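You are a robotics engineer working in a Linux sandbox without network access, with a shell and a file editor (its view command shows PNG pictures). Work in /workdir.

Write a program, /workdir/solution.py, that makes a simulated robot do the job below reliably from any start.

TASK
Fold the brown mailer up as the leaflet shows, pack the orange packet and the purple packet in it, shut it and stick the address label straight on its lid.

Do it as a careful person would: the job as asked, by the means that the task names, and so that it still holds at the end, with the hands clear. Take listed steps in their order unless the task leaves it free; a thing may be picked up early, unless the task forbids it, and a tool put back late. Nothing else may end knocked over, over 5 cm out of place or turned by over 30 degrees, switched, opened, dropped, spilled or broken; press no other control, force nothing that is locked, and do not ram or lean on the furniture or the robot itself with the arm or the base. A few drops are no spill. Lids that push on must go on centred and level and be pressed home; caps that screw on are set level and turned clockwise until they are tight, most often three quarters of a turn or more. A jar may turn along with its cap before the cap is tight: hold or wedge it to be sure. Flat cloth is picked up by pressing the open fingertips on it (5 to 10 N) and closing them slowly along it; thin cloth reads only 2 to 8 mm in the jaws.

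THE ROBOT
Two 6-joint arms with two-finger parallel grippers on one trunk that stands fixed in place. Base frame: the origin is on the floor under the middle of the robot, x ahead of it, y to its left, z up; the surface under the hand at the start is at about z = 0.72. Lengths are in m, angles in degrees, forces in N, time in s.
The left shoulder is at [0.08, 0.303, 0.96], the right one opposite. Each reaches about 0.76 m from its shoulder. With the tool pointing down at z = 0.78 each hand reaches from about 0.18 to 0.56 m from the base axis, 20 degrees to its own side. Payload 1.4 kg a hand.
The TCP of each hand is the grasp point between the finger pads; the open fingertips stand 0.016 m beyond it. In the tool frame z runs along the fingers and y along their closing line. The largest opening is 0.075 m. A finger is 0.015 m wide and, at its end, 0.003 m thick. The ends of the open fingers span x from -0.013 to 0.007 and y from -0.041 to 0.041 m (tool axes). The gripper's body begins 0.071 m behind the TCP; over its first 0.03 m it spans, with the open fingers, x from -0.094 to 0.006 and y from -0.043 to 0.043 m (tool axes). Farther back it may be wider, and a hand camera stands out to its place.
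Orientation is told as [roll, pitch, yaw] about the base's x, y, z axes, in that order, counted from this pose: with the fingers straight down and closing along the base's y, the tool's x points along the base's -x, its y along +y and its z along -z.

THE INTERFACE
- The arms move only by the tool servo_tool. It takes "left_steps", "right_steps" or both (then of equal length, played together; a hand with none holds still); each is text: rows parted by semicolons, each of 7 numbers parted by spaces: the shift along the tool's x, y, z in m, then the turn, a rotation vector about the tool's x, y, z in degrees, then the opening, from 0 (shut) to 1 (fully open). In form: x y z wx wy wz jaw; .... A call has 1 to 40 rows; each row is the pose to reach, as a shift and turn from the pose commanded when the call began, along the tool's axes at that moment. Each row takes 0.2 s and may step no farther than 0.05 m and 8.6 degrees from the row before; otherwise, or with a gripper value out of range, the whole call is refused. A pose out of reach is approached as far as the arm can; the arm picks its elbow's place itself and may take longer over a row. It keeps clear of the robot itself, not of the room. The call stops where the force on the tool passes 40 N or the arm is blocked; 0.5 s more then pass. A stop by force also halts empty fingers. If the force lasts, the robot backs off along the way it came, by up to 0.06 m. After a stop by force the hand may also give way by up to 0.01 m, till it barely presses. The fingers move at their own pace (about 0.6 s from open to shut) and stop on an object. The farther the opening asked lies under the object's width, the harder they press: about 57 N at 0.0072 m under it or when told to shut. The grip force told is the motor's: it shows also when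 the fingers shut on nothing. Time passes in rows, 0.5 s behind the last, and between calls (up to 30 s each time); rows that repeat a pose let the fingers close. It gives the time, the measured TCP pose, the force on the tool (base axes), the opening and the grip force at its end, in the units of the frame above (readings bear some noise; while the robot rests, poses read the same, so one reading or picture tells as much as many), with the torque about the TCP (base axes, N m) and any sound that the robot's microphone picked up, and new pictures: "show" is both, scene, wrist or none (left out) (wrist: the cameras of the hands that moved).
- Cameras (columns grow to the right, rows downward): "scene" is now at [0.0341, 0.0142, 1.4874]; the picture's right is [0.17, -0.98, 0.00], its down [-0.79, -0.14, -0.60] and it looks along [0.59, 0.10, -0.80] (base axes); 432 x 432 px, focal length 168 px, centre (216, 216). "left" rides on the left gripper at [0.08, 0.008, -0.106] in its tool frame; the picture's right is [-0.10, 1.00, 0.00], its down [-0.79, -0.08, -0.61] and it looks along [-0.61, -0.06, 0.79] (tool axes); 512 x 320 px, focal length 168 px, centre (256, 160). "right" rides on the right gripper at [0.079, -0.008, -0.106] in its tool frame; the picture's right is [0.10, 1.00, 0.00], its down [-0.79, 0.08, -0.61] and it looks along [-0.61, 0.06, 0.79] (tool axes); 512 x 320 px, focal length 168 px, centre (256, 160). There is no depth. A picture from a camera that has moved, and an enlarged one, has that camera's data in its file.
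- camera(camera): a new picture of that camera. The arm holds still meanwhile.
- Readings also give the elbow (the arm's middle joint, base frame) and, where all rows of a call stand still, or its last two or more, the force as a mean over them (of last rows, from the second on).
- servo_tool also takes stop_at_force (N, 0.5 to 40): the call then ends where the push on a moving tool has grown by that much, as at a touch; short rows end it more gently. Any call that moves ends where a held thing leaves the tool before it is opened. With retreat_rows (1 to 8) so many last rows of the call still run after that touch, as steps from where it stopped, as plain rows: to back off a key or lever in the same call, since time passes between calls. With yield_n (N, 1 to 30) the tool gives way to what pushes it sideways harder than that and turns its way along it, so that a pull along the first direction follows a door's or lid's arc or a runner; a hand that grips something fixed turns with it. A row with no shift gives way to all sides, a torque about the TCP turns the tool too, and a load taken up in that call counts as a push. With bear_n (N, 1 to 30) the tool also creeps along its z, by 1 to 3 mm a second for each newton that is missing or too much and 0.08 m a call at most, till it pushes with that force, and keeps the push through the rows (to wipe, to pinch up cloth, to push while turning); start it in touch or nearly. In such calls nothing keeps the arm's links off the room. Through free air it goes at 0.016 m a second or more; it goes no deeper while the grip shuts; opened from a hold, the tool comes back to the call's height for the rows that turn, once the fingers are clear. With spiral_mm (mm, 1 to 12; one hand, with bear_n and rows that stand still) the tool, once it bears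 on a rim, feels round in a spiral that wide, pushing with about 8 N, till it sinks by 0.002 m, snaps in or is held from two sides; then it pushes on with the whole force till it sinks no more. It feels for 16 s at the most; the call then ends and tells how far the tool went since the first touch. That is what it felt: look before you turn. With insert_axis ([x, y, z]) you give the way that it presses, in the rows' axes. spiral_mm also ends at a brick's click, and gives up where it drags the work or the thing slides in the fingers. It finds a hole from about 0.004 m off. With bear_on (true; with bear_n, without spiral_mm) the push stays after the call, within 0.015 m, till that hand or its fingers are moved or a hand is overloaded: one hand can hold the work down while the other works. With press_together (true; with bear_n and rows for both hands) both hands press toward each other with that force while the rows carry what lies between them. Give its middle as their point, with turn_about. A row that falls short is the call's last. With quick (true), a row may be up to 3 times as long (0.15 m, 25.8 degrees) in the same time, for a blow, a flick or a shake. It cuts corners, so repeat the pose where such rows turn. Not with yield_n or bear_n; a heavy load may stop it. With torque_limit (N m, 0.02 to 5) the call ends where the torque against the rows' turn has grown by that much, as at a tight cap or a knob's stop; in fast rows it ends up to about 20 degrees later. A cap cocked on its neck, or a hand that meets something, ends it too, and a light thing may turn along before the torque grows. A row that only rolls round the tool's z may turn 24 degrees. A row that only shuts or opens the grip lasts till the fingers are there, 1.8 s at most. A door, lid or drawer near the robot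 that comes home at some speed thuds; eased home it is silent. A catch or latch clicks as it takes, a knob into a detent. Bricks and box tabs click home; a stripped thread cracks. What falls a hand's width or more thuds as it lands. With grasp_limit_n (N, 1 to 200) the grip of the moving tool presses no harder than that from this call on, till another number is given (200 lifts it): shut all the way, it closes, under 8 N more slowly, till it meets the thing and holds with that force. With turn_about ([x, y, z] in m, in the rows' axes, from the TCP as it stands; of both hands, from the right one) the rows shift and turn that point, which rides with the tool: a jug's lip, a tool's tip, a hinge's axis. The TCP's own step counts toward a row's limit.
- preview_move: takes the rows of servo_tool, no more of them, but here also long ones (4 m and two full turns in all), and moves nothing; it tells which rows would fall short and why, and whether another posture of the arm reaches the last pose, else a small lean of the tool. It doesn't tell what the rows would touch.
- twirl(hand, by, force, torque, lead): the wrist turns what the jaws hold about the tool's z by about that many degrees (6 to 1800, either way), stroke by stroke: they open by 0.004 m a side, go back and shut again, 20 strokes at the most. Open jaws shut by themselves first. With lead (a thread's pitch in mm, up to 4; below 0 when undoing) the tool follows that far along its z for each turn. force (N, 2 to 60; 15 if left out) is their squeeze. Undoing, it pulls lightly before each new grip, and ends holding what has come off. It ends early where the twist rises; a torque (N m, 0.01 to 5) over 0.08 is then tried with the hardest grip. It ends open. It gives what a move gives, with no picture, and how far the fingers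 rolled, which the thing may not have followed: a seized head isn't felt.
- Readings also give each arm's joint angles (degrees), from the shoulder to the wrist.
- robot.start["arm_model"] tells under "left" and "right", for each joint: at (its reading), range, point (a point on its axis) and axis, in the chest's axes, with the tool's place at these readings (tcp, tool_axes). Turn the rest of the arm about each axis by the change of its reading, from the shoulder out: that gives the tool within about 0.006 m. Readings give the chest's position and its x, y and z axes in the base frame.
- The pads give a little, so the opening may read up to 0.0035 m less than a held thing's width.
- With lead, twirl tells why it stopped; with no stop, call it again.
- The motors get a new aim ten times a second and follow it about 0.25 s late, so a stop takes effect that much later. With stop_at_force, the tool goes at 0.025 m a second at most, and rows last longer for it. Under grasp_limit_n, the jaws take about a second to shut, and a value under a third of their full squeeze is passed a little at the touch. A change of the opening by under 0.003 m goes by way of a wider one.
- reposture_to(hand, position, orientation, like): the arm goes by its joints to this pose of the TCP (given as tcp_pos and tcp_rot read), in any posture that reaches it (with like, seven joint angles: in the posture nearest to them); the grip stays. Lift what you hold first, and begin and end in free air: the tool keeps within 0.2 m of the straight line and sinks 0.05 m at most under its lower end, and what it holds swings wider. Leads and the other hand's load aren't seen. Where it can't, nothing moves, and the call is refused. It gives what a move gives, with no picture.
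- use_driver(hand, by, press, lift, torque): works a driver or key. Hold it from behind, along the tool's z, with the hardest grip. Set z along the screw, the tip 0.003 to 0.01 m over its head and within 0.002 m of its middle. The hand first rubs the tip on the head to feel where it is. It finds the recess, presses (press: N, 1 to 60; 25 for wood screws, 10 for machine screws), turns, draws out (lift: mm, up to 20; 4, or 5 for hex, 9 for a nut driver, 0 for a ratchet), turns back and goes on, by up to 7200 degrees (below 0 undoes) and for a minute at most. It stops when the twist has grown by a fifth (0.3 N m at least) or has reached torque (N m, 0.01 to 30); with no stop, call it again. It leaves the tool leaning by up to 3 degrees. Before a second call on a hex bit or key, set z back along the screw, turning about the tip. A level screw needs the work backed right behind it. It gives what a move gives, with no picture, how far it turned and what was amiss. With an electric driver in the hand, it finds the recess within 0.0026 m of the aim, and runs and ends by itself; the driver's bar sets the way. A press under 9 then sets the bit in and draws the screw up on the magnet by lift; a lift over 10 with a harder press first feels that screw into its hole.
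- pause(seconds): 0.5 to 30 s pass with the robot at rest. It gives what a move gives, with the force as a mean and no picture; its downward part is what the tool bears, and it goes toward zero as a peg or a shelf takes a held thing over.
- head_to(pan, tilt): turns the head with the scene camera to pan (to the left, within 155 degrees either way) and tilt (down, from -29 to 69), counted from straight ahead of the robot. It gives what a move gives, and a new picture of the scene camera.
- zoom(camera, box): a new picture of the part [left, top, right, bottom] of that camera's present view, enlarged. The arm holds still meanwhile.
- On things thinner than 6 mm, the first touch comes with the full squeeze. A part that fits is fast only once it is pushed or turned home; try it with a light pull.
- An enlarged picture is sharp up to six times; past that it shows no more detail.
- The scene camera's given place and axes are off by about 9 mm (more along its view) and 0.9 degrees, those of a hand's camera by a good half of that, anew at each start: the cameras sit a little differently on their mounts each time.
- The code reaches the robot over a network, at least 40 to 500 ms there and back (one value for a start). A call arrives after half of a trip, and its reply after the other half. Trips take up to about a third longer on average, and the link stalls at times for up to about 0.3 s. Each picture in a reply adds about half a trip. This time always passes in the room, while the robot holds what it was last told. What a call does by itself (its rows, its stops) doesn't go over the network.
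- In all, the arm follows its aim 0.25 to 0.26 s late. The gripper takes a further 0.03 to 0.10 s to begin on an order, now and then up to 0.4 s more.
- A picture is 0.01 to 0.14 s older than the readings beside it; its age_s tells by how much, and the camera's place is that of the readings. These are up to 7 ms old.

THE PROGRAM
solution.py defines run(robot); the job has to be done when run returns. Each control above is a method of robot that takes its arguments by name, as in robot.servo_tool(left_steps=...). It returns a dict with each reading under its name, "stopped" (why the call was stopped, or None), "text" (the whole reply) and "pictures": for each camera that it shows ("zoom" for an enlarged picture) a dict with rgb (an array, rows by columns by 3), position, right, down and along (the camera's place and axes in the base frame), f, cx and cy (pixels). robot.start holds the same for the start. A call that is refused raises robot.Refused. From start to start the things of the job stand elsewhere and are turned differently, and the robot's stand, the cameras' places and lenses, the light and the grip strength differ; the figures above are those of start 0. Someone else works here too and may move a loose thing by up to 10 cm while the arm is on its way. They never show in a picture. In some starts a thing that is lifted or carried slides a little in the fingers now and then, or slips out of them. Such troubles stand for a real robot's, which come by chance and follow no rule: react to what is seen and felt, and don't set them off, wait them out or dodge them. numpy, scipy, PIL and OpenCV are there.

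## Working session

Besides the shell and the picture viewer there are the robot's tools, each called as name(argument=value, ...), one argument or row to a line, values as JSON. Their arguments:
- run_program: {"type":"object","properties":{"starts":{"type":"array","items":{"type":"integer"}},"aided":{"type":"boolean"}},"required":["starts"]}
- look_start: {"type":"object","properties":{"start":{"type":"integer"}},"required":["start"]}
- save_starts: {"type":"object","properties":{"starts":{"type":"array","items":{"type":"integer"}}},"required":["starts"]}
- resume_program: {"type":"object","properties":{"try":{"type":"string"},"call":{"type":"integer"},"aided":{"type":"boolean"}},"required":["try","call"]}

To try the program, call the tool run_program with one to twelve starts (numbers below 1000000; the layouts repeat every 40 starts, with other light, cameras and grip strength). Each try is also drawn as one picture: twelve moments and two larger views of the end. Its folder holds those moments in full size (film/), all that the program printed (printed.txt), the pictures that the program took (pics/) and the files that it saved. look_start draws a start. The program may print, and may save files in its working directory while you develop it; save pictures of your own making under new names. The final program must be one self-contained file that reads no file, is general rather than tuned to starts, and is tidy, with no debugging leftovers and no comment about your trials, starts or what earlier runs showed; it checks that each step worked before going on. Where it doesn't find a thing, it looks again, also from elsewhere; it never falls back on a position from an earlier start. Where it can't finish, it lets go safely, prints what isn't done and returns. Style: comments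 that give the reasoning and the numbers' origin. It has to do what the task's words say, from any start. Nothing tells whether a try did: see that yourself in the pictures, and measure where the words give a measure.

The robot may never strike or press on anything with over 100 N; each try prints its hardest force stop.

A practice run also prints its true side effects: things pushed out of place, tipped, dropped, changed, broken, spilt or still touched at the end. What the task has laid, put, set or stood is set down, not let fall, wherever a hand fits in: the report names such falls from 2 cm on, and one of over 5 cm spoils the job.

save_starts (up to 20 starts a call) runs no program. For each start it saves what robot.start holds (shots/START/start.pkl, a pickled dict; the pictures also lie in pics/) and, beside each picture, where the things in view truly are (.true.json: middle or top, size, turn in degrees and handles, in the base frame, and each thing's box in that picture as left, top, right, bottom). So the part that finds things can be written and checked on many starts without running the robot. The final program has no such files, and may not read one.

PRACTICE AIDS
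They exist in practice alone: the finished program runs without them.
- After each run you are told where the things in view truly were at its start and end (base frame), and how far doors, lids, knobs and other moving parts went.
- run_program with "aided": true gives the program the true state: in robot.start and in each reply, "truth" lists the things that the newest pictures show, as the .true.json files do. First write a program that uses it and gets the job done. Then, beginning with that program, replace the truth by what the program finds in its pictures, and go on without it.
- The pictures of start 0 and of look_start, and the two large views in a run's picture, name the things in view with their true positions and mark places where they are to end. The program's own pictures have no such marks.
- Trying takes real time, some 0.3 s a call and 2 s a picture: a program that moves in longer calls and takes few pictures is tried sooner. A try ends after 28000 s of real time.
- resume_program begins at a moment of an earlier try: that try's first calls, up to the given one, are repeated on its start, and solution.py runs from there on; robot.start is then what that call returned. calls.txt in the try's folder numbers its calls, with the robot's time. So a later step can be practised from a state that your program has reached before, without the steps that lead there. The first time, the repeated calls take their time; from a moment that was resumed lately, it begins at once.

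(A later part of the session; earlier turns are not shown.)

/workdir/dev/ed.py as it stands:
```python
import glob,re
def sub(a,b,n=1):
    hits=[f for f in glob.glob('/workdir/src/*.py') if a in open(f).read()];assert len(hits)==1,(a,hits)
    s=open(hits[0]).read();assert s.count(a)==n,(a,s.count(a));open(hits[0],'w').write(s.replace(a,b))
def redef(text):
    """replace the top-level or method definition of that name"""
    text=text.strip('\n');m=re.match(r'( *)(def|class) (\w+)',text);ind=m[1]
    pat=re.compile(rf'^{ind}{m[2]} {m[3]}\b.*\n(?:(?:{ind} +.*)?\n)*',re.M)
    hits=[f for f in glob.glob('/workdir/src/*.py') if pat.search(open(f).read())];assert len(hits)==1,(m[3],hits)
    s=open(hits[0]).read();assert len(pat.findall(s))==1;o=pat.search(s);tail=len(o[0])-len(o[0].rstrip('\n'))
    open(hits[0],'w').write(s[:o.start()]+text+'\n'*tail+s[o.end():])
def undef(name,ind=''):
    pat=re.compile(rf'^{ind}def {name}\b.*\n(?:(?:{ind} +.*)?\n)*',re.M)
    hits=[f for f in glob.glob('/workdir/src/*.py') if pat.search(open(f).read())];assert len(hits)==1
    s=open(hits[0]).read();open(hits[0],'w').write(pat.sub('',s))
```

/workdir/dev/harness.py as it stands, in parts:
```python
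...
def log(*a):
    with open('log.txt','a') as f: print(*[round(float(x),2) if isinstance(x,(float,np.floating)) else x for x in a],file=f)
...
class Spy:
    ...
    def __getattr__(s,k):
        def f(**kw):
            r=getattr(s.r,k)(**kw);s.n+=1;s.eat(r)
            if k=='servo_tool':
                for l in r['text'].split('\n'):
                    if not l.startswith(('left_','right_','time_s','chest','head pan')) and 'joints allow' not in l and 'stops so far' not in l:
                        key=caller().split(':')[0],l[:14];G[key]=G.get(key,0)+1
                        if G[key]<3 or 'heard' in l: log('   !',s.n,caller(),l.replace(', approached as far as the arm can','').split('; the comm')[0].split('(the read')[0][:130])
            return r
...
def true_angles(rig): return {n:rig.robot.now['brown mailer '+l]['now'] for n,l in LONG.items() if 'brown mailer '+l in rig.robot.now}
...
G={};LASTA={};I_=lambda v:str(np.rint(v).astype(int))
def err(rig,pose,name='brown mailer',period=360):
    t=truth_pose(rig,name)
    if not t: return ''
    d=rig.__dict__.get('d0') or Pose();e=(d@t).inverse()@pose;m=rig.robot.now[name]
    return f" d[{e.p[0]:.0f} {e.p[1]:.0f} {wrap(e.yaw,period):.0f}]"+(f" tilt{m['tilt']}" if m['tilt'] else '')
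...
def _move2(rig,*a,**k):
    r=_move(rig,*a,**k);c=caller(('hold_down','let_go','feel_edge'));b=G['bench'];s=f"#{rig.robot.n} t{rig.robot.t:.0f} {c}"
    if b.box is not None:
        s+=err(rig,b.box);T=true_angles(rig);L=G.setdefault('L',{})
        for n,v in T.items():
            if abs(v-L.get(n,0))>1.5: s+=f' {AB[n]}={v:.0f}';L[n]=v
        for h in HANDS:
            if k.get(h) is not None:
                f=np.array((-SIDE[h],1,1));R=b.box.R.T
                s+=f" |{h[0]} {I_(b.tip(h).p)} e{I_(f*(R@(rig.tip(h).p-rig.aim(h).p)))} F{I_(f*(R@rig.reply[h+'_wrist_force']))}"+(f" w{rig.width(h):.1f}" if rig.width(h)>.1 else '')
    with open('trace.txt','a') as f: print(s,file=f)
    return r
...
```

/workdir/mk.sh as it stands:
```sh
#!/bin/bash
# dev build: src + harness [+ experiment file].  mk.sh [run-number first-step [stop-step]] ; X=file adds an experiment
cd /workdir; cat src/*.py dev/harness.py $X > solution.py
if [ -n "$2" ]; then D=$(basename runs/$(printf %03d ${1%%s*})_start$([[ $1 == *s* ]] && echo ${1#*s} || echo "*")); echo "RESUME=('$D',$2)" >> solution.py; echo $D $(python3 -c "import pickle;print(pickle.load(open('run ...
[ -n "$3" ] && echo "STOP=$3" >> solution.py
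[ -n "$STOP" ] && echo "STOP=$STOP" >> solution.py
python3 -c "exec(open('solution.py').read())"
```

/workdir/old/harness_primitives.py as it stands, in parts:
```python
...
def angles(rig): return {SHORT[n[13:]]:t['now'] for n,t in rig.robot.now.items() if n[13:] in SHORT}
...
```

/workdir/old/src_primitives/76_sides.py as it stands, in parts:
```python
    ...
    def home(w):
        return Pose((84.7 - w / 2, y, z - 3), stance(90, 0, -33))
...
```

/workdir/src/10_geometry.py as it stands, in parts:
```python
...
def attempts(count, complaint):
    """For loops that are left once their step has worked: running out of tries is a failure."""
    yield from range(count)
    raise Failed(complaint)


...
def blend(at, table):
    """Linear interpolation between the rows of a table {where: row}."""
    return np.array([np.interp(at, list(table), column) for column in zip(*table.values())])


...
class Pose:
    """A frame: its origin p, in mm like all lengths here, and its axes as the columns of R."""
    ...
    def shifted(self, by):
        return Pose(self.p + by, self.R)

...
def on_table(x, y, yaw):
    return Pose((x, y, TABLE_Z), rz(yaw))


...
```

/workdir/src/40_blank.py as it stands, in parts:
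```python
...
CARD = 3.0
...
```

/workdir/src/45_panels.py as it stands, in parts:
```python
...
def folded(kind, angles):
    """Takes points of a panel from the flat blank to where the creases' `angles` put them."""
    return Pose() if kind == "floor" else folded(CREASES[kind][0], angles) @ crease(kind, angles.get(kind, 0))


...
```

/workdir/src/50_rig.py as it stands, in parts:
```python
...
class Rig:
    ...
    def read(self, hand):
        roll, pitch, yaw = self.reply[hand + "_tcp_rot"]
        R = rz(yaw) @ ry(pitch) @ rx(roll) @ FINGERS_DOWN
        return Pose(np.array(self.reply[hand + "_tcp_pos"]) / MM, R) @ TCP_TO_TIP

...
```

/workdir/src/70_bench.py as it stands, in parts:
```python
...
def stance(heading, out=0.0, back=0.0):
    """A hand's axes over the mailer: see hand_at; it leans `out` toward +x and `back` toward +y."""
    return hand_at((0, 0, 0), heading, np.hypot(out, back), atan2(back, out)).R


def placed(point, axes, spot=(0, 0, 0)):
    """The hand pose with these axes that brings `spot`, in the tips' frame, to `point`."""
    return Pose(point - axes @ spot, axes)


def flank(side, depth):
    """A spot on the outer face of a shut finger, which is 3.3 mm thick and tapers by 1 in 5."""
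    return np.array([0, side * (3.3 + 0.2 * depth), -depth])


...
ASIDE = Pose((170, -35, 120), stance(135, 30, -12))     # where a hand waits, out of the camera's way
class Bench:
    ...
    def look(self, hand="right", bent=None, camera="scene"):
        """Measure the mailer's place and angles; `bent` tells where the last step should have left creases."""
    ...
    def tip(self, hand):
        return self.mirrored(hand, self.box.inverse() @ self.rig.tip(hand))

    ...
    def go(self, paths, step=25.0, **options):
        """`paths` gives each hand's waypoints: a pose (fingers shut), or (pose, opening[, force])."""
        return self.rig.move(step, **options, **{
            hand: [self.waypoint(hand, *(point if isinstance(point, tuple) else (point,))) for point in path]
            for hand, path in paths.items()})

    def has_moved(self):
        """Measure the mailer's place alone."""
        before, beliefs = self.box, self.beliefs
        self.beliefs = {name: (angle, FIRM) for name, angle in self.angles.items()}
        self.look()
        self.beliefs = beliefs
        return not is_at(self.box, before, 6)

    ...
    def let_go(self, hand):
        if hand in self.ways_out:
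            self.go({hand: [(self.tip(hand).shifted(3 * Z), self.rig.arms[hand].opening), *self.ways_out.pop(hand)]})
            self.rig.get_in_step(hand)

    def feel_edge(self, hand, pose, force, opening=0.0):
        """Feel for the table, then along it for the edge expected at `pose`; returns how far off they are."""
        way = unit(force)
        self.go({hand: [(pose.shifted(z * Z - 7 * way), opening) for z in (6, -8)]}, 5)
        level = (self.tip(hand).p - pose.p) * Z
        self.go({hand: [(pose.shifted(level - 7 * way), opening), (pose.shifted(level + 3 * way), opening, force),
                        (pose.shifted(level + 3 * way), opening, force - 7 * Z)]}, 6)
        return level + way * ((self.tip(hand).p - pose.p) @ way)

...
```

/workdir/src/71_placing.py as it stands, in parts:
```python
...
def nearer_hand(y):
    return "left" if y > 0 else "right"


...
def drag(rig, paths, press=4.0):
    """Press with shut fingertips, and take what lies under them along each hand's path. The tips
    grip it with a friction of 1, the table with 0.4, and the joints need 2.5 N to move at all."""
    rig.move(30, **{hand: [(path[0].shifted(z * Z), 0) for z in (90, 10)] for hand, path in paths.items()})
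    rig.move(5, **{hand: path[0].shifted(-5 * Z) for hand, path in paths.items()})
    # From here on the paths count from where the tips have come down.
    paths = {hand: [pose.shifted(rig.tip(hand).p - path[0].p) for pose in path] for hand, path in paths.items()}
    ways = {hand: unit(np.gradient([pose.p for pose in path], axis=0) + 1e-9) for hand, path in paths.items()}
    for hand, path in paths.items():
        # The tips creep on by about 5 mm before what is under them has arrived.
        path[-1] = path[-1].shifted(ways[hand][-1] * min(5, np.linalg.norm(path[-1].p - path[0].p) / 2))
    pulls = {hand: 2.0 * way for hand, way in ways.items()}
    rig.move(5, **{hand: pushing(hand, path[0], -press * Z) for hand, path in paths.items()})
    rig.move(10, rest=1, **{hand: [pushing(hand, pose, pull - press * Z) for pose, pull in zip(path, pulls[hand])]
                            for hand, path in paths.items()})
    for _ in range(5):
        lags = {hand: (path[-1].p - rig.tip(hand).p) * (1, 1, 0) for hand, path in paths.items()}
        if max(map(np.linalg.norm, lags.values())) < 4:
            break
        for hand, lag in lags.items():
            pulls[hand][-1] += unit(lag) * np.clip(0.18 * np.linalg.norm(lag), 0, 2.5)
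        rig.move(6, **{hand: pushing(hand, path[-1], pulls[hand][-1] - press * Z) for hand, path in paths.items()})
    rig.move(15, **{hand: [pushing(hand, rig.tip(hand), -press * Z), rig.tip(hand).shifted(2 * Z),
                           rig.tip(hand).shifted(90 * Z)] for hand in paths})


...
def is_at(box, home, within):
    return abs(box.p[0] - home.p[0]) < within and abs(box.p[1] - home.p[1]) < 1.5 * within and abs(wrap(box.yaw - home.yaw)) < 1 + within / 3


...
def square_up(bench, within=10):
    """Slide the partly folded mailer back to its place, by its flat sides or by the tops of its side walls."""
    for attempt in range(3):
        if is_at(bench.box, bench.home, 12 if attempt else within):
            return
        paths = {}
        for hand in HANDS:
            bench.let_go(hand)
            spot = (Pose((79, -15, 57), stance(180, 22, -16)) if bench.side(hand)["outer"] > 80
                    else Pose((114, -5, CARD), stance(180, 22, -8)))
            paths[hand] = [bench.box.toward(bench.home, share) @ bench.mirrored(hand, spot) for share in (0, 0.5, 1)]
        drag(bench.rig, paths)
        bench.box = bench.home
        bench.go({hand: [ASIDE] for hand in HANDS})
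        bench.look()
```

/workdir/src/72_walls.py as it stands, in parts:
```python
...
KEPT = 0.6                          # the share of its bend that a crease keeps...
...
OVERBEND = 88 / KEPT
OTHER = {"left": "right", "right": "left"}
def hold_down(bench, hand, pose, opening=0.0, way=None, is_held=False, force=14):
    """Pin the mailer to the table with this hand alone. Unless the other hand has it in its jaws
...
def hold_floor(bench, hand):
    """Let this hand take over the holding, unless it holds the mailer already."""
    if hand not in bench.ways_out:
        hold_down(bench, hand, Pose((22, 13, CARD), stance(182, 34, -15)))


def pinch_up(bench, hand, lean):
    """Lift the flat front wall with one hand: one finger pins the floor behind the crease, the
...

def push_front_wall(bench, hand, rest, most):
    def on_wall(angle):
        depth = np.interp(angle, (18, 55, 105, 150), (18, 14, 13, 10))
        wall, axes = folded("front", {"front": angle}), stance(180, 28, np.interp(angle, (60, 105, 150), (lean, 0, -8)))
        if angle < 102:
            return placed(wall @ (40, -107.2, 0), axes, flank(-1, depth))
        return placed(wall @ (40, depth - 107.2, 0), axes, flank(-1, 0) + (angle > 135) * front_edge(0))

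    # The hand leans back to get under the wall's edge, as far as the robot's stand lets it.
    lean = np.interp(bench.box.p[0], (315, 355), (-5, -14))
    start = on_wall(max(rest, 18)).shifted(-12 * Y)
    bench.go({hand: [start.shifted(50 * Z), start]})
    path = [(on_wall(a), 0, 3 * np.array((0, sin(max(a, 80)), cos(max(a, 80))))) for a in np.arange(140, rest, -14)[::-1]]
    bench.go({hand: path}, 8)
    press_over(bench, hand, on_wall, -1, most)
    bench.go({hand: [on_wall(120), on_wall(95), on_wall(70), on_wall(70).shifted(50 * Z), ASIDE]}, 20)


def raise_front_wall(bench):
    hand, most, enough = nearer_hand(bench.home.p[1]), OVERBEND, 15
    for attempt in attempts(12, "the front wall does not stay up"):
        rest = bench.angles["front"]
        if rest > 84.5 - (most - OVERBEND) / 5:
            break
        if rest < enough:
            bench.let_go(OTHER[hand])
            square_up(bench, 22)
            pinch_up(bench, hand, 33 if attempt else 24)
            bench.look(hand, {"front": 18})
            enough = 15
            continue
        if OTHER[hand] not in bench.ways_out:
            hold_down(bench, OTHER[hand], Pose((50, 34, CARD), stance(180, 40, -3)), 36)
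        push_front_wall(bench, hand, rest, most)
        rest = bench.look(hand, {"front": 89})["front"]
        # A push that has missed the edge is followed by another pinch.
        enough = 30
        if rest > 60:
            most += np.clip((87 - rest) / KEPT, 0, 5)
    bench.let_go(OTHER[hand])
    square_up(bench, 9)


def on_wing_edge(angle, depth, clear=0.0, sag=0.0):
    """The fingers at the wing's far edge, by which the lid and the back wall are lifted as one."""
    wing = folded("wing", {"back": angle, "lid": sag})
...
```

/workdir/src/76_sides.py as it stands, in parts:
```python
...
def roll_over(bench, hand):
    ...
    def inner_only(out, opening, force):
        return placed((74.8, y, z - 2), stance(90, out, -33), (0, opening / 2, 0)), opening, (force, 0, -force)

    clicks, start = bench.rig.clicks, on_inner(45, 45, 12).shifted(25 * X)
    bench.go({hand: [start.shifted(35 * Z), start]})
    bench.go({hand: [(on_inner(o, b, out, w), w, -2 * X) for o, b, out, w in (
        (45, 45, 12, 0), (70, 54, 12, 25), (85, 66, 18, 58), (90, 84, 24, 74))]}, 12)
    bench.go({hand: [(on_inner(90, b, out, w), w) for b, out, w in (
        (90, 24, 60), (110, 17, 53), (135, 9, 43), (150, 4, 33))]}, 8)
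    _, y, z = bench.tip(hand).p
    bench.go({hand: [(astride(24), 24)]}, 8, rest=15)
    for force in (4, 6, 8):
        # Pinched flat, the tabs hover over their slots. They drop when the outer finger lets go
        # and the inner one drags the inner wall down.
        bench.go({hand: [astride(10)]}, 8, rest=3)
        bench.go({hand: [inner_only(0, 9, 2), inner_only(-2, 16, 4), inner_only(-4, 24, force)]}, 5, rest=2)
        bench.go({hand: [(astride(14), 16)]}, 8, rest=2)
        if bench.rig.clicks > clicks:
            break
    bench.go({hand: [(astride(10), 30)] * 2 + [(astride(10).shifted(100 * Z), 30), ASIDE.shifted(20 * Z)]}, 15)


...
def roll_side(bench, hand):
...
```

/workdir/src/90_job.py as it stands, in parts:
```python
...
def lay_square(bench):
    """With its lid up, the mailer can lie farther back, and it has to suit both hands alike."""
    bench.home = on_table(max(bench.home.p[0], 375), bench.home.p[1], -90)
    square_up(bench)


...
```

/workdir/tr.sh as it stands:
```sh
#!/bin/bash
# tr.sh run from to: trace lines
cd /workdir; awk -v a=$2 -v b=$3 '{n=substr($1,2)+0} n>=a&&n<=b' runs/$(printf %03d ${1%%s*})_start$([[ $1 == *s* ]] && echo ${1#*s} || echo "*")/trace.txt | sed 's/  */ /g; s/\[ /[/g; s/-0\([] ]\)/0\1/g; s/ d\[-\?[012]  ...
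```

View /tmp/m.png

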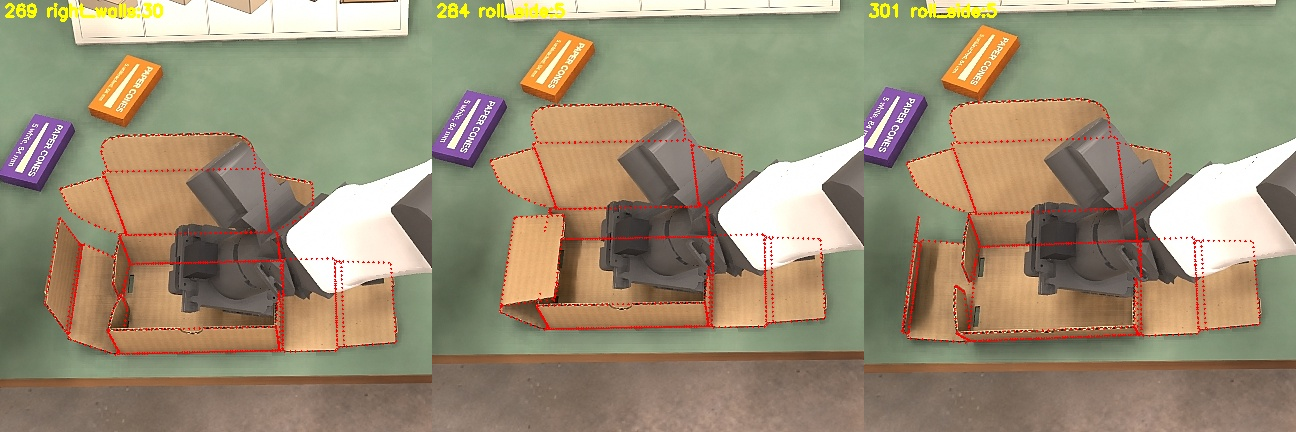

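```bash
cd /workdir && python3 - <<'E'
exec(open('dev/ed.py').read())
# drag: keep the tips loaded
sub('''    pulls = {hand: 2.0 * way for hand, way in ways.items()}
''','''        # A hand that leans the way it goes would lift off as its tips trail, so it reaches deeper.
        path[1:] = [pose @ Pose(np.clip(3.4 * press * (0.1 - pose.R[:, 2] @ way), 0, 5) * Z)
                    for pose, way in zip(path[1:], ways[hand][1:])]
    pulls = {hand: 2.0 * way for hand, way in ways.items()}
''')
sub("else Pose((114, -5, CARD), stance(180, 22, -8)))","else Pose((114, -8, CARD), stance(180, 20, -3)))")
redef('''
    def feel_table(self, hand, pose):
        """How much higher than at `pose` the table is. Pressed on it, the arm yields 1 mm for 3.5 N,
        and its joints' friction reads as 3 N."""
        self.go({hand: [pose.shifted(z * Z) for z in (6, -3)]}, 5)
        return (self.rig.reply[hand + "_wrist_force"][2] - 3) / 3.5 - 3
'''.replace('feel_table','feel_edge'))
sub("def feel_edge","def feel_table")
sub('''def push_front_wall(''','''def draw_front_wall_up(bench, hand, rest):
    """Low down, the wall's edge only rises with a pad that leans under it and grips it by friction."""
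    def astride(angle, clear=0.0):
        opening, depth = blend(angle, {10: (56, 8), 35: (56, 12), 90: (24, 14)})
        edge = folded("front", {"front": angle}) @ (40, -107.2 - clear, 0)
        return placed(edge, stance(180, 28, back_lean(bench)), (0, -opening / 2, -depth)), opening

    start, opening = astride(rest, 7)
    bench.go({hand: [(start.shifted(50 * Z), opening), (start, opening)]})
    bench.go({hand: [(*astride(a), np.interp(a, (30, 60), (4, 2)) * Y) for a in np.linspace(rest, 90, 9)]}, 6, rest=10)
    end, opening = astride(45, 6)
    bench.go({hand: [astride(68), (end, opening), (end.shifted(40 * Z), opening), ASIDE]}, 20)


def back_lean(bench):
    """How far the robot's stand lets a hand lean toward it from the front wall's edge."""
    return np.interp(bench.box.p[0], (315, 355), (-5, -14))


def push_front_wall(''')
sub('''    # The hand leans back to get under the wall's edge, as far as the robot's stand lets it.
    lean = np.interp(bench.box.p[0], (315, 355), (-5, -14))
    start = on_wall(max(rest, 18))''','''    lean = back_lean(bench)
    start = on_wall(rest)''')
redef('''
def raise_front_wall(bench):
    hand, most, enough = nearer_hand(bench.home.p[1]), OVERBEND, 11
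    for attempt in attempts(14, "the front wall does not stay up"):
        rest = bench.angles["front"]
        if rest > 84.5 - (most - OVERBEND) / 5:
            break
        if rest < enough:
            bench.let_go(OTHER[hand])
            square_up(bench, 22)
            pinch_up(bench, hand, 33 if attempt else 26)
            bench.look(hand, {"front": 15})
            enough = 11
            continue
        if OTHER[hand] not in bench.ways_out:
            hold_down(bench, OTHER[hand], Pose((50, 34, CARD), stance(180, 40, -3)), 36)
        if rest < 35:
            draw_front_wall_up(bench, hand, rest)
            bench.look(hand, {"front": 48})
            # If the pad has missed the edge, another pinch has to lift it higher.
            enough = 25
        else:
            push_front_wall(bench, hand, rest, most)
            most += np.clip((87 - bench.look(hand, {"front": 89})["front"]) / KEPT, 0, 5)
    bench.let_go(OTHER[hand])
    square_up(bench, 9)
''')
sub('''    if hand not in bench.ways_out:
        hold_down(bench, hand, Pose((22''','''    if hand not in bench.ways_out or not is_at(bench.box, bench.home, 18):
        hold_down(bench, hand, Pose((22''')
sub("on_table(max(bench.home.p[0], 375), bench.home.p[1], -90)","on_table(max(372, bench.table.edge + 48), bench.home.p[1], -90)")
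sub('''    for force in (4, 6, 8):
        # Pinched flat, the tabs hover over their slots. They drop when the outer finger lets go
        # and the inner one drags the inner wall down.
        bench.go({hand: [astride(10)]}, 8, rest=3)
        bench.go({hand: [inner_only(0, 9, 2), inner_only(-2, 16, 4), inner_only(-4, 24, force)]}, 5, rest=2)
        bench.go({hand: [(astride(14), 16)]}, 8, rest=2)
        if bench.rig.clicks > clicks:
            break
''','''    seat_tabs(bench, hand, z)
''')
s=open('dev/harness.py').read()
s=s.replace("            if k.get(h) is not None:","            if k.get(h) is None and h in b.ways_out: s+=f\" H{np.linalg.norm(rig.reply[h+'_wrist_force']):.0f}\"\n            if k.get(h) is not None:").replace("'feel_edge'","'feel_table'")
s=s.replace("if G[key]<3 or","if 'stopped in' in l: open('stops.txt','a').write(l+'\\n')\n                        if G[key]<3 or")
open('dev/harness.py','w').write(s)
E
cat > /tmp/x.py <<'E'
def seat_tabs(bench,hand,z):
    clicks=bench.rig.clicks
    P=lambda z,out=3:Pose((79.7,-20,z),stance(90,out,-20))
    for n,zz in ((6,36),(9,36),(12,42)):
        bench.go({hand:[(P(zz),18)]},8)
        bench.go({hand:[P(zz)]},8,rest=5,grasp_limit_n=n)
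        for d in (4,8,12):
            bench.go({hand:[(P(zz)@Pose(d*Z))]},4)
            if bench.rig.clicks>clicks or np.linalg.norm(bench.rig.reply[hand+'_wrist_force'])>28: break
        bench.go({hand:[(P(zz),18)]},8,grasp_limit_n=200)
        if bench.rig.clicks>clicks: break
def before_steps(b):
    roll_side(b,'left');hold_floor(b,'left');hand='right'
    for lean,op,f,st in ((-3,0,5.5,10),(-3,0,8,10),(10,0,7,10),(22,0,7,10),(-8,30,7,10),(0,30,7,10),(-3,0,7,4),(10,0,7,4)):
        def E(x,z): return placed((x,-10,z),stance(90,lean,-23),flank(1,0) if not op else (0,-op/2,0))
        b.go({hand:[(E(205,z),op) for z in(40,12)]});b.go({hand:[(E(205,z),op) for z in(6,-3)]},5)
        lv=(b.rig.reply[hand + "_wrist_force"][2] - 3) / 3.5 - 3.3
        b.go({hand:[(E(205,lv),op)]+[(E(196,lv),op,-f*X)]*2+[(E(196,lv-2),op,-f*X)]},6)
        x=b.tip(hand).p
        b.go({hand:[(E(195,lv+11),op,-f*X)]},st,rest=3);T=true_angles(b.rig)
        log(lean,op,f,st,'lv',lv,I_(x),I_(b.tip(hand).p),[T.get('right '+k) for k in('outer','top','inner')],err(b.rig,b.box))
        b.go({hand:[(E(196,lv+3),op,-2*X),(E(208,8),op),(E(205,30),op),E(180,30),E(180,1),E(180,30)]},12)
        b.has_moved()
E
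X=/tmp/x.py ./mk.sh 103s59 9 9
```

```text
103_start59 262
```

resume_program(
  try="103_start59",
  call=262,
  aided=true,
)

```text
start 59: the program ran to its end; ended at 943 s after 130 calls; force stops 0; side effects: ord mailer is still touched; picture: runs/104_start59/film.png
truly, at the start (base frame, m): brown mailer middle [0.528, 0.09, 0.721], turned 123.0 degrees; orange packet middle [0.692, 0.199, 0.728], turned 155.0 degrees; brown mailer inside top [0.525, 0.087, 0.723], turned 123.0 degrees; purple packet middle [0.624, 0.329, 0.728], turned 163.0 degrees; address label middle [0.464, -0.233, 0.795], turned -91.0 degrees; brown mailer tuck flap middle [0.333, -0.038, 0.721], turned to -0.0 degrees (shut 90.0, open 0.0); brown mailer left lid wing middle [0.445, -0.074, 0.721], turned to 0.0 degrees (shut 90.0, open 0.0); brown mailer lid middle [0.395, 0.003, 0.721], turned to -0.0 degrees (shut 90.0, open 0.0); label feeder middle [0.512, -0.234, 0.757], turned -91.0 degrees; brown mailer right lid wing middle [0.344, 0.08, 0.721], turned to 0.0 degrees (shut 90.0, open 0.0); brown mailer right inner wall middle [0.434, 0.234, 0.721], turned to 0.0 degrees (shut 90.0, open 0.0); brown mailer right back ear middle [0.406, 0.133, 0.721], turned to 0.0 degrees (shut 90.0, open 0.0); brown mailer right wall top middle [0.451, 0.208, 0.721], turned to 0.0 degrees (shut 90.0, open 0.0); brown mailer back wall middle [0.461, 0.046, 0.721], turned to -0.0 degrees (shut 90.0, open 0.0); brown mailer left back ear middle [0.518, -0.039, 0.721], turned to 0.0 degrees (shut 90.0, open 0.0); brown mailer right outer wall middle [0.467, 0.183, 0.721], turned to -0.0 degrees (shut 90.0, open 0.0)
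truly, at the end (base frame, m): brown mailer middle [0.425, 0.128, 0.721], turned -88.0 degrees; orange packet middle [0.716, 0.237, 0.728], turned 156.0 degrees; brown mailer inside top [0.429, 0.128, 0.723], turned -88.0 degrees; purple packet middle [0.624, 0.329, 0.728], turned 163.0 degrees; address label middle [0.464, -0.233, 0.795], turned -91.0 degrees; brown mailer right back ear middle [0.461, 0.047, 0.75], turned to 83.0 degrees (shut 90.0, open 0.0); brown mailer back wall middle [0.481, 0.13, 0.749], turned to 83.2 degrees (shut 90.0, open 0.0); brown mailer right front ear middle [0.397, 0.047, 0.748], turned to 89.9 degrees (shut 90.0, open 0.0); brown mailer front wall middle [0.372, 0.126, 0.749], turned to 88.8 degrees (shut 90.0, open 0.0); brown mailer right outer wall middle [0.429, 0.017, 0.722], turned to 0.1 degrees (shut 90.0, open 0.0); brown mailer lid middle [0.489, 0.13, 0.827], turned to 0.8 degrees (shut 90.0, open 0.0); brown mailer right wall top middle [0.43, -0.014, 0.722], turned to -0.4 degrees (shut 90.0, open 0.0); brown mailer left front ear middle [0.392, 0.205, 0.748], turned to 95.8 degrees (shut 90.0, open 0.0); brown mailer left back ear middle [0.455, 0.211, 0.75], turned to 84.6 degrees (shut 90.0, open 0.0); brown mailer right lid wing middle [0.492, 0.039, 0.827], turned to 0.3 degrees (shut 90.0, open 0.0); brown mailer left inner wall middle [0.421, 0.237, 0.768], turned to 64.5 degrees (shut 90.0, open 0.0)
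truly, parts that move: brown mailer tuck flap turns from 90 (shut) to 0 (open) degrees: -0 at the start, -0 to 0.2 on the way, 0.1 at the end; brown mailer left lid wing turns from 90 (shut) to 0 (open) degrees: 0 at the start, 0 to 4.9 on the way, 1.2 at the end; brown mailer lid turns from 90 (shut) to 0 (open) degrees: -0 at the start, -0.2 to 11.8 on the way, 0.8 at the end; brown mailer right lid wing turns from 90 (shut) to 0 (open) degrees: 0 at the start, 0 to 0.4 on the way, 0.3 at the end; brown mailer right inner wall turns from 90 (shut) to 0 (open) degrees: 0 at the start, 0 to 1 on the way, 0.7 at the end; brown mailer right back ear turns from 90 (shut) to 0 (open) degrees: 0 at the start, -23.9 to 153.3 on the way, 83 at the end; brown mailer right wall top turns from 90 (shut) to 0 (open) degrees: 0 at the start, -0.8 to 0.6 on the way, -0.4 at the end; brown mailer back wall turns from 90 (shut) to 0 (open) degrees: -0 at the start, -0.1 to 146.5 on the way, 83.2 at the end
```

```bash
cd /workdir; grep -v "has_moved\|^==" runs/104*/log.txt | cut -c1-150; ./tr.sh 104 273 292 | grep -v hold_floor
```

```text
#269 right_walls:30 MIS=0.010 F=89. B=89.
#293 roll_side:5 d[0 -1 0] MIS=0.010 Lfe=95/90 Lbe=85/90 Lo=90. Lt=59 Li=57/109
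#320 roll_side:5 d[-1 0 0] MIS=0.010 Lbe=85. Lo=51 Li=66/63
#344 roll_side:5 MIS=0.009 B=84. Lfe=95. Lo=29 Lt=54
#368 roll_side:5 MIS=0.008
#392 roll_side:5 MIS=0.008
EXC Failed("the left wall's tabs do not take") ["before_steps:roll_side(b,'left');hold_floor(b,'left')", 'roll_side:for _ in attempts(5, f"the {hand} 
#273 roll_over:21 Lfe=94 Li=59 |l [73 -4 23] e[1 1 1] F[2 -4 3] w23.4 H23
#274 seat_tabs:4 Lfe=89 Lo=89 Lt=90 Li=66 |l [78 -14 37] e[-2 6 1] F[0 -1 -2] w18.4 H23
#275 seat_tabs:5 Lt=95 Li=63 |l [78 -14 37] e[-1 6 1] F[0 1 -1] w17.1 H23
#276 seat_tabs:7 Lt=97 |l [79 -14 35] e[-1 5 3] F[0 -3 6] w16.5 H24
#277 seat_tabs:7 |l [79 -14 32] e[0 3 4] F[0 -4 11] w17.2 H23
#278 seat_tabs:7 |l [78 -13 29] e[-1 3 4] F[0 -2 13] w18.1 H24
#279 seat_tabs:9 Lt=70 Li=109 |l [81 -18 35] e[1 2 -1] F[-1 4 -3] w17.7 H24
#280 seat_tabs:4 |l [81 -18 35] e[1 2 -1] F[-1 4 -4] w17.7 H22
#281 seat_tabs:5 |l [80 -19 35] e[1 1 -1] F[-1 5 0] w9.8 H23
#282 seat_tabs:7 |l [80 -19 34] e[1 0 2] F[1 -6 9] w9.8 H24
#283 seat_tabs:7 |l [81 -18 32] e[2 -1 4] F[0 -1 11] w9.8 H23
#284 seat_tabs:7 |l [81 -18 28] e[2 -2 3] F[1 -4 13] w9.9 H23
#285 seat_tabs:9 |l [81 -19 36] e[1 1 0] F[-1 4 -3] w17.7 H23
#286 seat_tabs:4 |l [81 -20 40] e[1 0 -2] F[-1 1 -3] w17.7 H23
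#287 seat_tabs:5 |l [81 -20 41] e[1 0 -1] F[-1 1 -1] w9.3 H23
#288 seat_tabs:7 |l [81 -20 40] e[1 -2 2] F[1 -6 6] w9.3 H22
#289 seat_tabs:7 |l [82 -20 39] e[2 -3 4] F[1 -10 20] w9.3 H22
#290 seat_tabs:7 |l [81 -20 37] e[2 -4 6] F[2 -7 28] w9.3 H21
#291 seat_tabs:9 |l [82 -22 40] e[3 -2 -2] F[0 4 -1] w18.3 H22
#292 roll_over:23 |l [171 -34 140] e[1 1 0] F[-2 -5 -1] H23
```

```bash
cd /workdir && wc -l src/*.py && cat src/76_sides.py
```

```text
   118 src/10_geometry.py
    70 src/20_kinematics.py
   152 src/30_vision.py
    62 src/40_blank.py
   204 src/45_panels.py
   186 src/50_rig.py
    75 src/60_calibrate.py
    96 src/65_things.py
   133 src/70_bench.py
   172 src/71_placing.py
   207 src/72_walls.py
    48 src/74_ears.py
   143 src/76_sides.py
    28 src/78_flaps.py
    76 src/80_packets.py
    90 src/85_lid.py
   125 src/88_label.py
    51 src/90_job.py
  2036 total
# -------------------------------------------------------------- side walls

def side_panel(outer, bend):
    """The inner wall's pose; `bend` is that of the two creases at the wall's top together."""
    top = min(0.8 * bend, 80)
    return folded("inner", {"outer": outer, "top": top, "inner": bend - top})


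def lift_inner_wall(bench, hand):
    """Push on the flat side's free edge and carry it up in an arc, which breaks the top crease."""
    def on_edge(outer, bend, clear=0.0):
        axes = stance(90, np.interp(outer + bend, (0, 50), (-3, -32)), -23)
        return placed(side_panel(outer, bend) @ (197.7 + clear, -10, 0), axes, flank(1, 0))

    for _ in range(5):
        bench.go({hand: [on_edge(0, 0, 9).shifted(z * Z) for z in (50, 12)]})
        level = bench.feel_edge(hand, on_edge(0, 0), -5 * X)
        bench.go({hand: [(on_edge(o, b).shifted(level), 0, -f * X) for o, b, f in (
            (0, 0, 5.5), (3, 10, 5.5), (6, 20, 5.5), (8, 30, 7), (8, 45, 7), (8, 58, 5))]}, 10, rest=10)
        # A tip that has slipped off the edge has run on to where it was aimed.
        if np.linalg.norm(bench.rig.tip(hand).p - bench.rig.aim(hand).p) > 5:
            break
    bench.go({hand: [on_edge(8, 58, 15)]})


def carry_side_up(bench, hand):
    """Take the lifted inner wall in the jaws, and pull the outer wall upright by it."""
    def astride(bend, depth, opening, clear=0.0):
        """The outer finger's pad on the free edge, `depth` up from its tip."""
        return placed(side_panel(0, bend) @ (197.7 + clear, -10, 0), stance(90, 0, -24), (0, -opening / 2, -depth)), opening

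    def gripping(outer, bend, depth=20):
        axes = stance(90, 90 - outer - bend, -24 - outer / 9)
        return placed(side_panel(outer, bend) @ (197.7, -10, CARD / 2), axes, (0, 0, -depth))

    bench.go({hand: [astride(40, 0, 50, 25), astride(18, 14, 70, 10)]})
    bench.go({hand: [(*astride(b, 14, w), -2 * X) for b, w in ((18, 66), (32, 60), (46, 50), (60, 40), (75, 26))]
              + [astride(90, 20, 10)]}, 8)
    bench.go({hand: [gripping(0, 90)]}, rest=3)
    end = gripping(0, 90)
    if bench.rig.width(hand) > 1:
        # Standing the wall on the table tells how deep it sits in the jaws.
        bench.go({hand: [end.shifted(-12 * Z)]}, 6)
        depth = 18 + end.p[2] - bench.tip(hand).p[2]
        bench.go({hand: [(gripping(o, 90 - 0.88 * o, depth), 0, 3 * np.array((-sin(o), 0, cos(o))))
                         for o in range(15, 91, 15)]}, 8, rest=15)
        end = gripping(45, 45, depth)
        bench.go({hand: [gripping(68, 32, depth), end]}, 12)
    bench.go({hand: [(end, 20), (end, 20), (end.shifted(35 * Z), 20), ASIDE.shifted(20 * Z)]}, 12)


def raise_side(bench, hand):
    hold_floor(bench, OTHER[hand])
    side = bench.side(hand)
    for _ in attempts(5, f"the {hand} side wall does not come up"):
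        if side["outer"] > 28:
            break
        if side["top"] + side["inner"] < 18:
            lift_inner_wall(bench, hand)
        carry_side_up(bench, hand)
        side = bench.look(hand, {"outer": 48, "top": 36, "inner": 3})


def right_walls(bench, hand):
    """The side only rolls over ears that stand level, and only past a wing that is behind it."""
    def at_front(y, z):
        return Pose((68, y, z), stance(180, 35, -12))

    def behind_wing(x, y, z):
        return placed((x, y, z), stance(85, 12, -8), front_edge(0))

    def at_wing(y):
        return placed((108, y, 130), stance(150, 20, -35), flank(-1, 0))

    high = ASIDE.shifted(20 * Z)
    for attempt in range(4):
        side = bench.side(hand)
        wing = folded("wing", side) @ (108, 180, CARD)
        if side["front"] < 85 - attempt:
            bench.go({hand: [at_front(-95, 110), at_front(-95, 42)]})
            bench.go({hand: [(at_front(-56, 42), 0, 2 * Y)] * 2 + [at_front(-95, 42)]}, 8)
            bench.go({hand: [at_front(-95, 110), high]})
        elif side["back"] > 83 and wing[1] > 51:
            break
        if side["back"] <= 83:
            far = wing[1] + 22
            bench.go({hand: [behind_wing(150, 40, 175), behind_wing(86, far, 175), behind_wing(86, far, 118)]})
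            bench.go({hand: [(behind_wing(86, 49 - 2 * attempt, 122), 0, -1.5 * Y)] * 4 + [behind_wing(86, 78, 122)]}, 8)
            bench.go({hand: [behind_wing(100, 78, 180), behind_wing(150, 40, 180), high]})
        elif wing[1] <= 51:
            bench.go({hand: [at_wing(10), at_wing(30)]})
            bench.go({hand: [at_wing(52 + 2 * attempt)] * 2 + [at_wing(20)]}, 5)
            bench.go({hand: [high]})
        bench.look(hand, {"front": 88, "back": 86})


def roll_over(bench, hand):
    """Roll the side over the ears and work its tabs into their slots."""
    def on_inner(outer, bend, out, opening=0.0):
        """The inner finger's tip on the inner wall's outer face, 10 mm from its free edge."""
        side = np.interp(outer + bend, (150, 210), (3.3, 0))
        return placed(side_panel(outer, bend) @ (187.7, -12, 0), stance(90, out, -33), (0, opening / 2 + side, 0))

    def astride(opening):
        """The outer pad where the outer wall's face belongs."""
        return Pose((84.7 - opening / 2, y, z - 3), stance(90, 0, -33))

    def inner_only(out, opening, force):
        return placed((74.8, y, z - 2), stance(90, out, -33), (0, opening / 2, 0)), opening, (force, 0, -force)

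    clicks, start = bench.rig.clicks, on_inner(45, 45, 12).shifted(25 * X)
    bench.go({hand: [start.shifted(35 * Z), start]})
    bench.go({hand: [(on_inner(o, b, out, w), w, -2 * X) for o, b, out, w in (
        (45, 45, 12, 0), (70, 54, 12, 25), (85, 66, 18, 58), (90, 84, 24, 74))]}, 12)
    bench.go({hand: [(on_inner(90, b, out, w), w) for b, out, w in (
        (90, 24, 60), (110, 17, 53), (135, 9, 43), (150, 4, 33))]}, 8)
    _, y, z = bench.tip(hand).p
    bench.go({hand: [(astride(24), 24)]}, 8, rest=15)
    seat_tabs(bench, hand, z)
    bench.go({hand: [(astride(10), 30)] * 2 + [(astride(10).shifted(100 * Z), 30), ASIDE.shifted(20 * Z)]}, 15)


def press_wall_top(bench, hand):
    """A wall that stays up without a click has its tabs only just in the slots."""
    top = Pose((76, -12, 56), stance(90, 0, -33))
    bench.go({hand: [top.shifted(z * Z) for z in (60, 10)]})
    bench.go({hand: [top] + [(top.shifted(-2 * Z), 0, -10 * Z)] * 3 + [top.shifted(5 * Z)]}, 6)
    bench.go({hand: [top.shifted(60 * Z), ASIDE.shifted(20 * Z)]})


def roll_side(bench, hand):
    clicks = bench.rig.clicks
    for _ in attempts(5, f"the {hand} wall's tabs do not take"):
        right_walls(bench, hand)
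        roll_over(bench, hand)
        if bench.rig.clicks == clicks and bench.look(hand, {"outer": 52, "top": 45, "inner": 60})["outer"] > 80:
            press_wall_top(bench, hand)
        if bench.rig.clicks > clicks:
            break
    bench.lock(hand, {"front ear": 89, "back ear": 89, "outer": 90, "top": 82, "inner": 98})
    bench.look()
```

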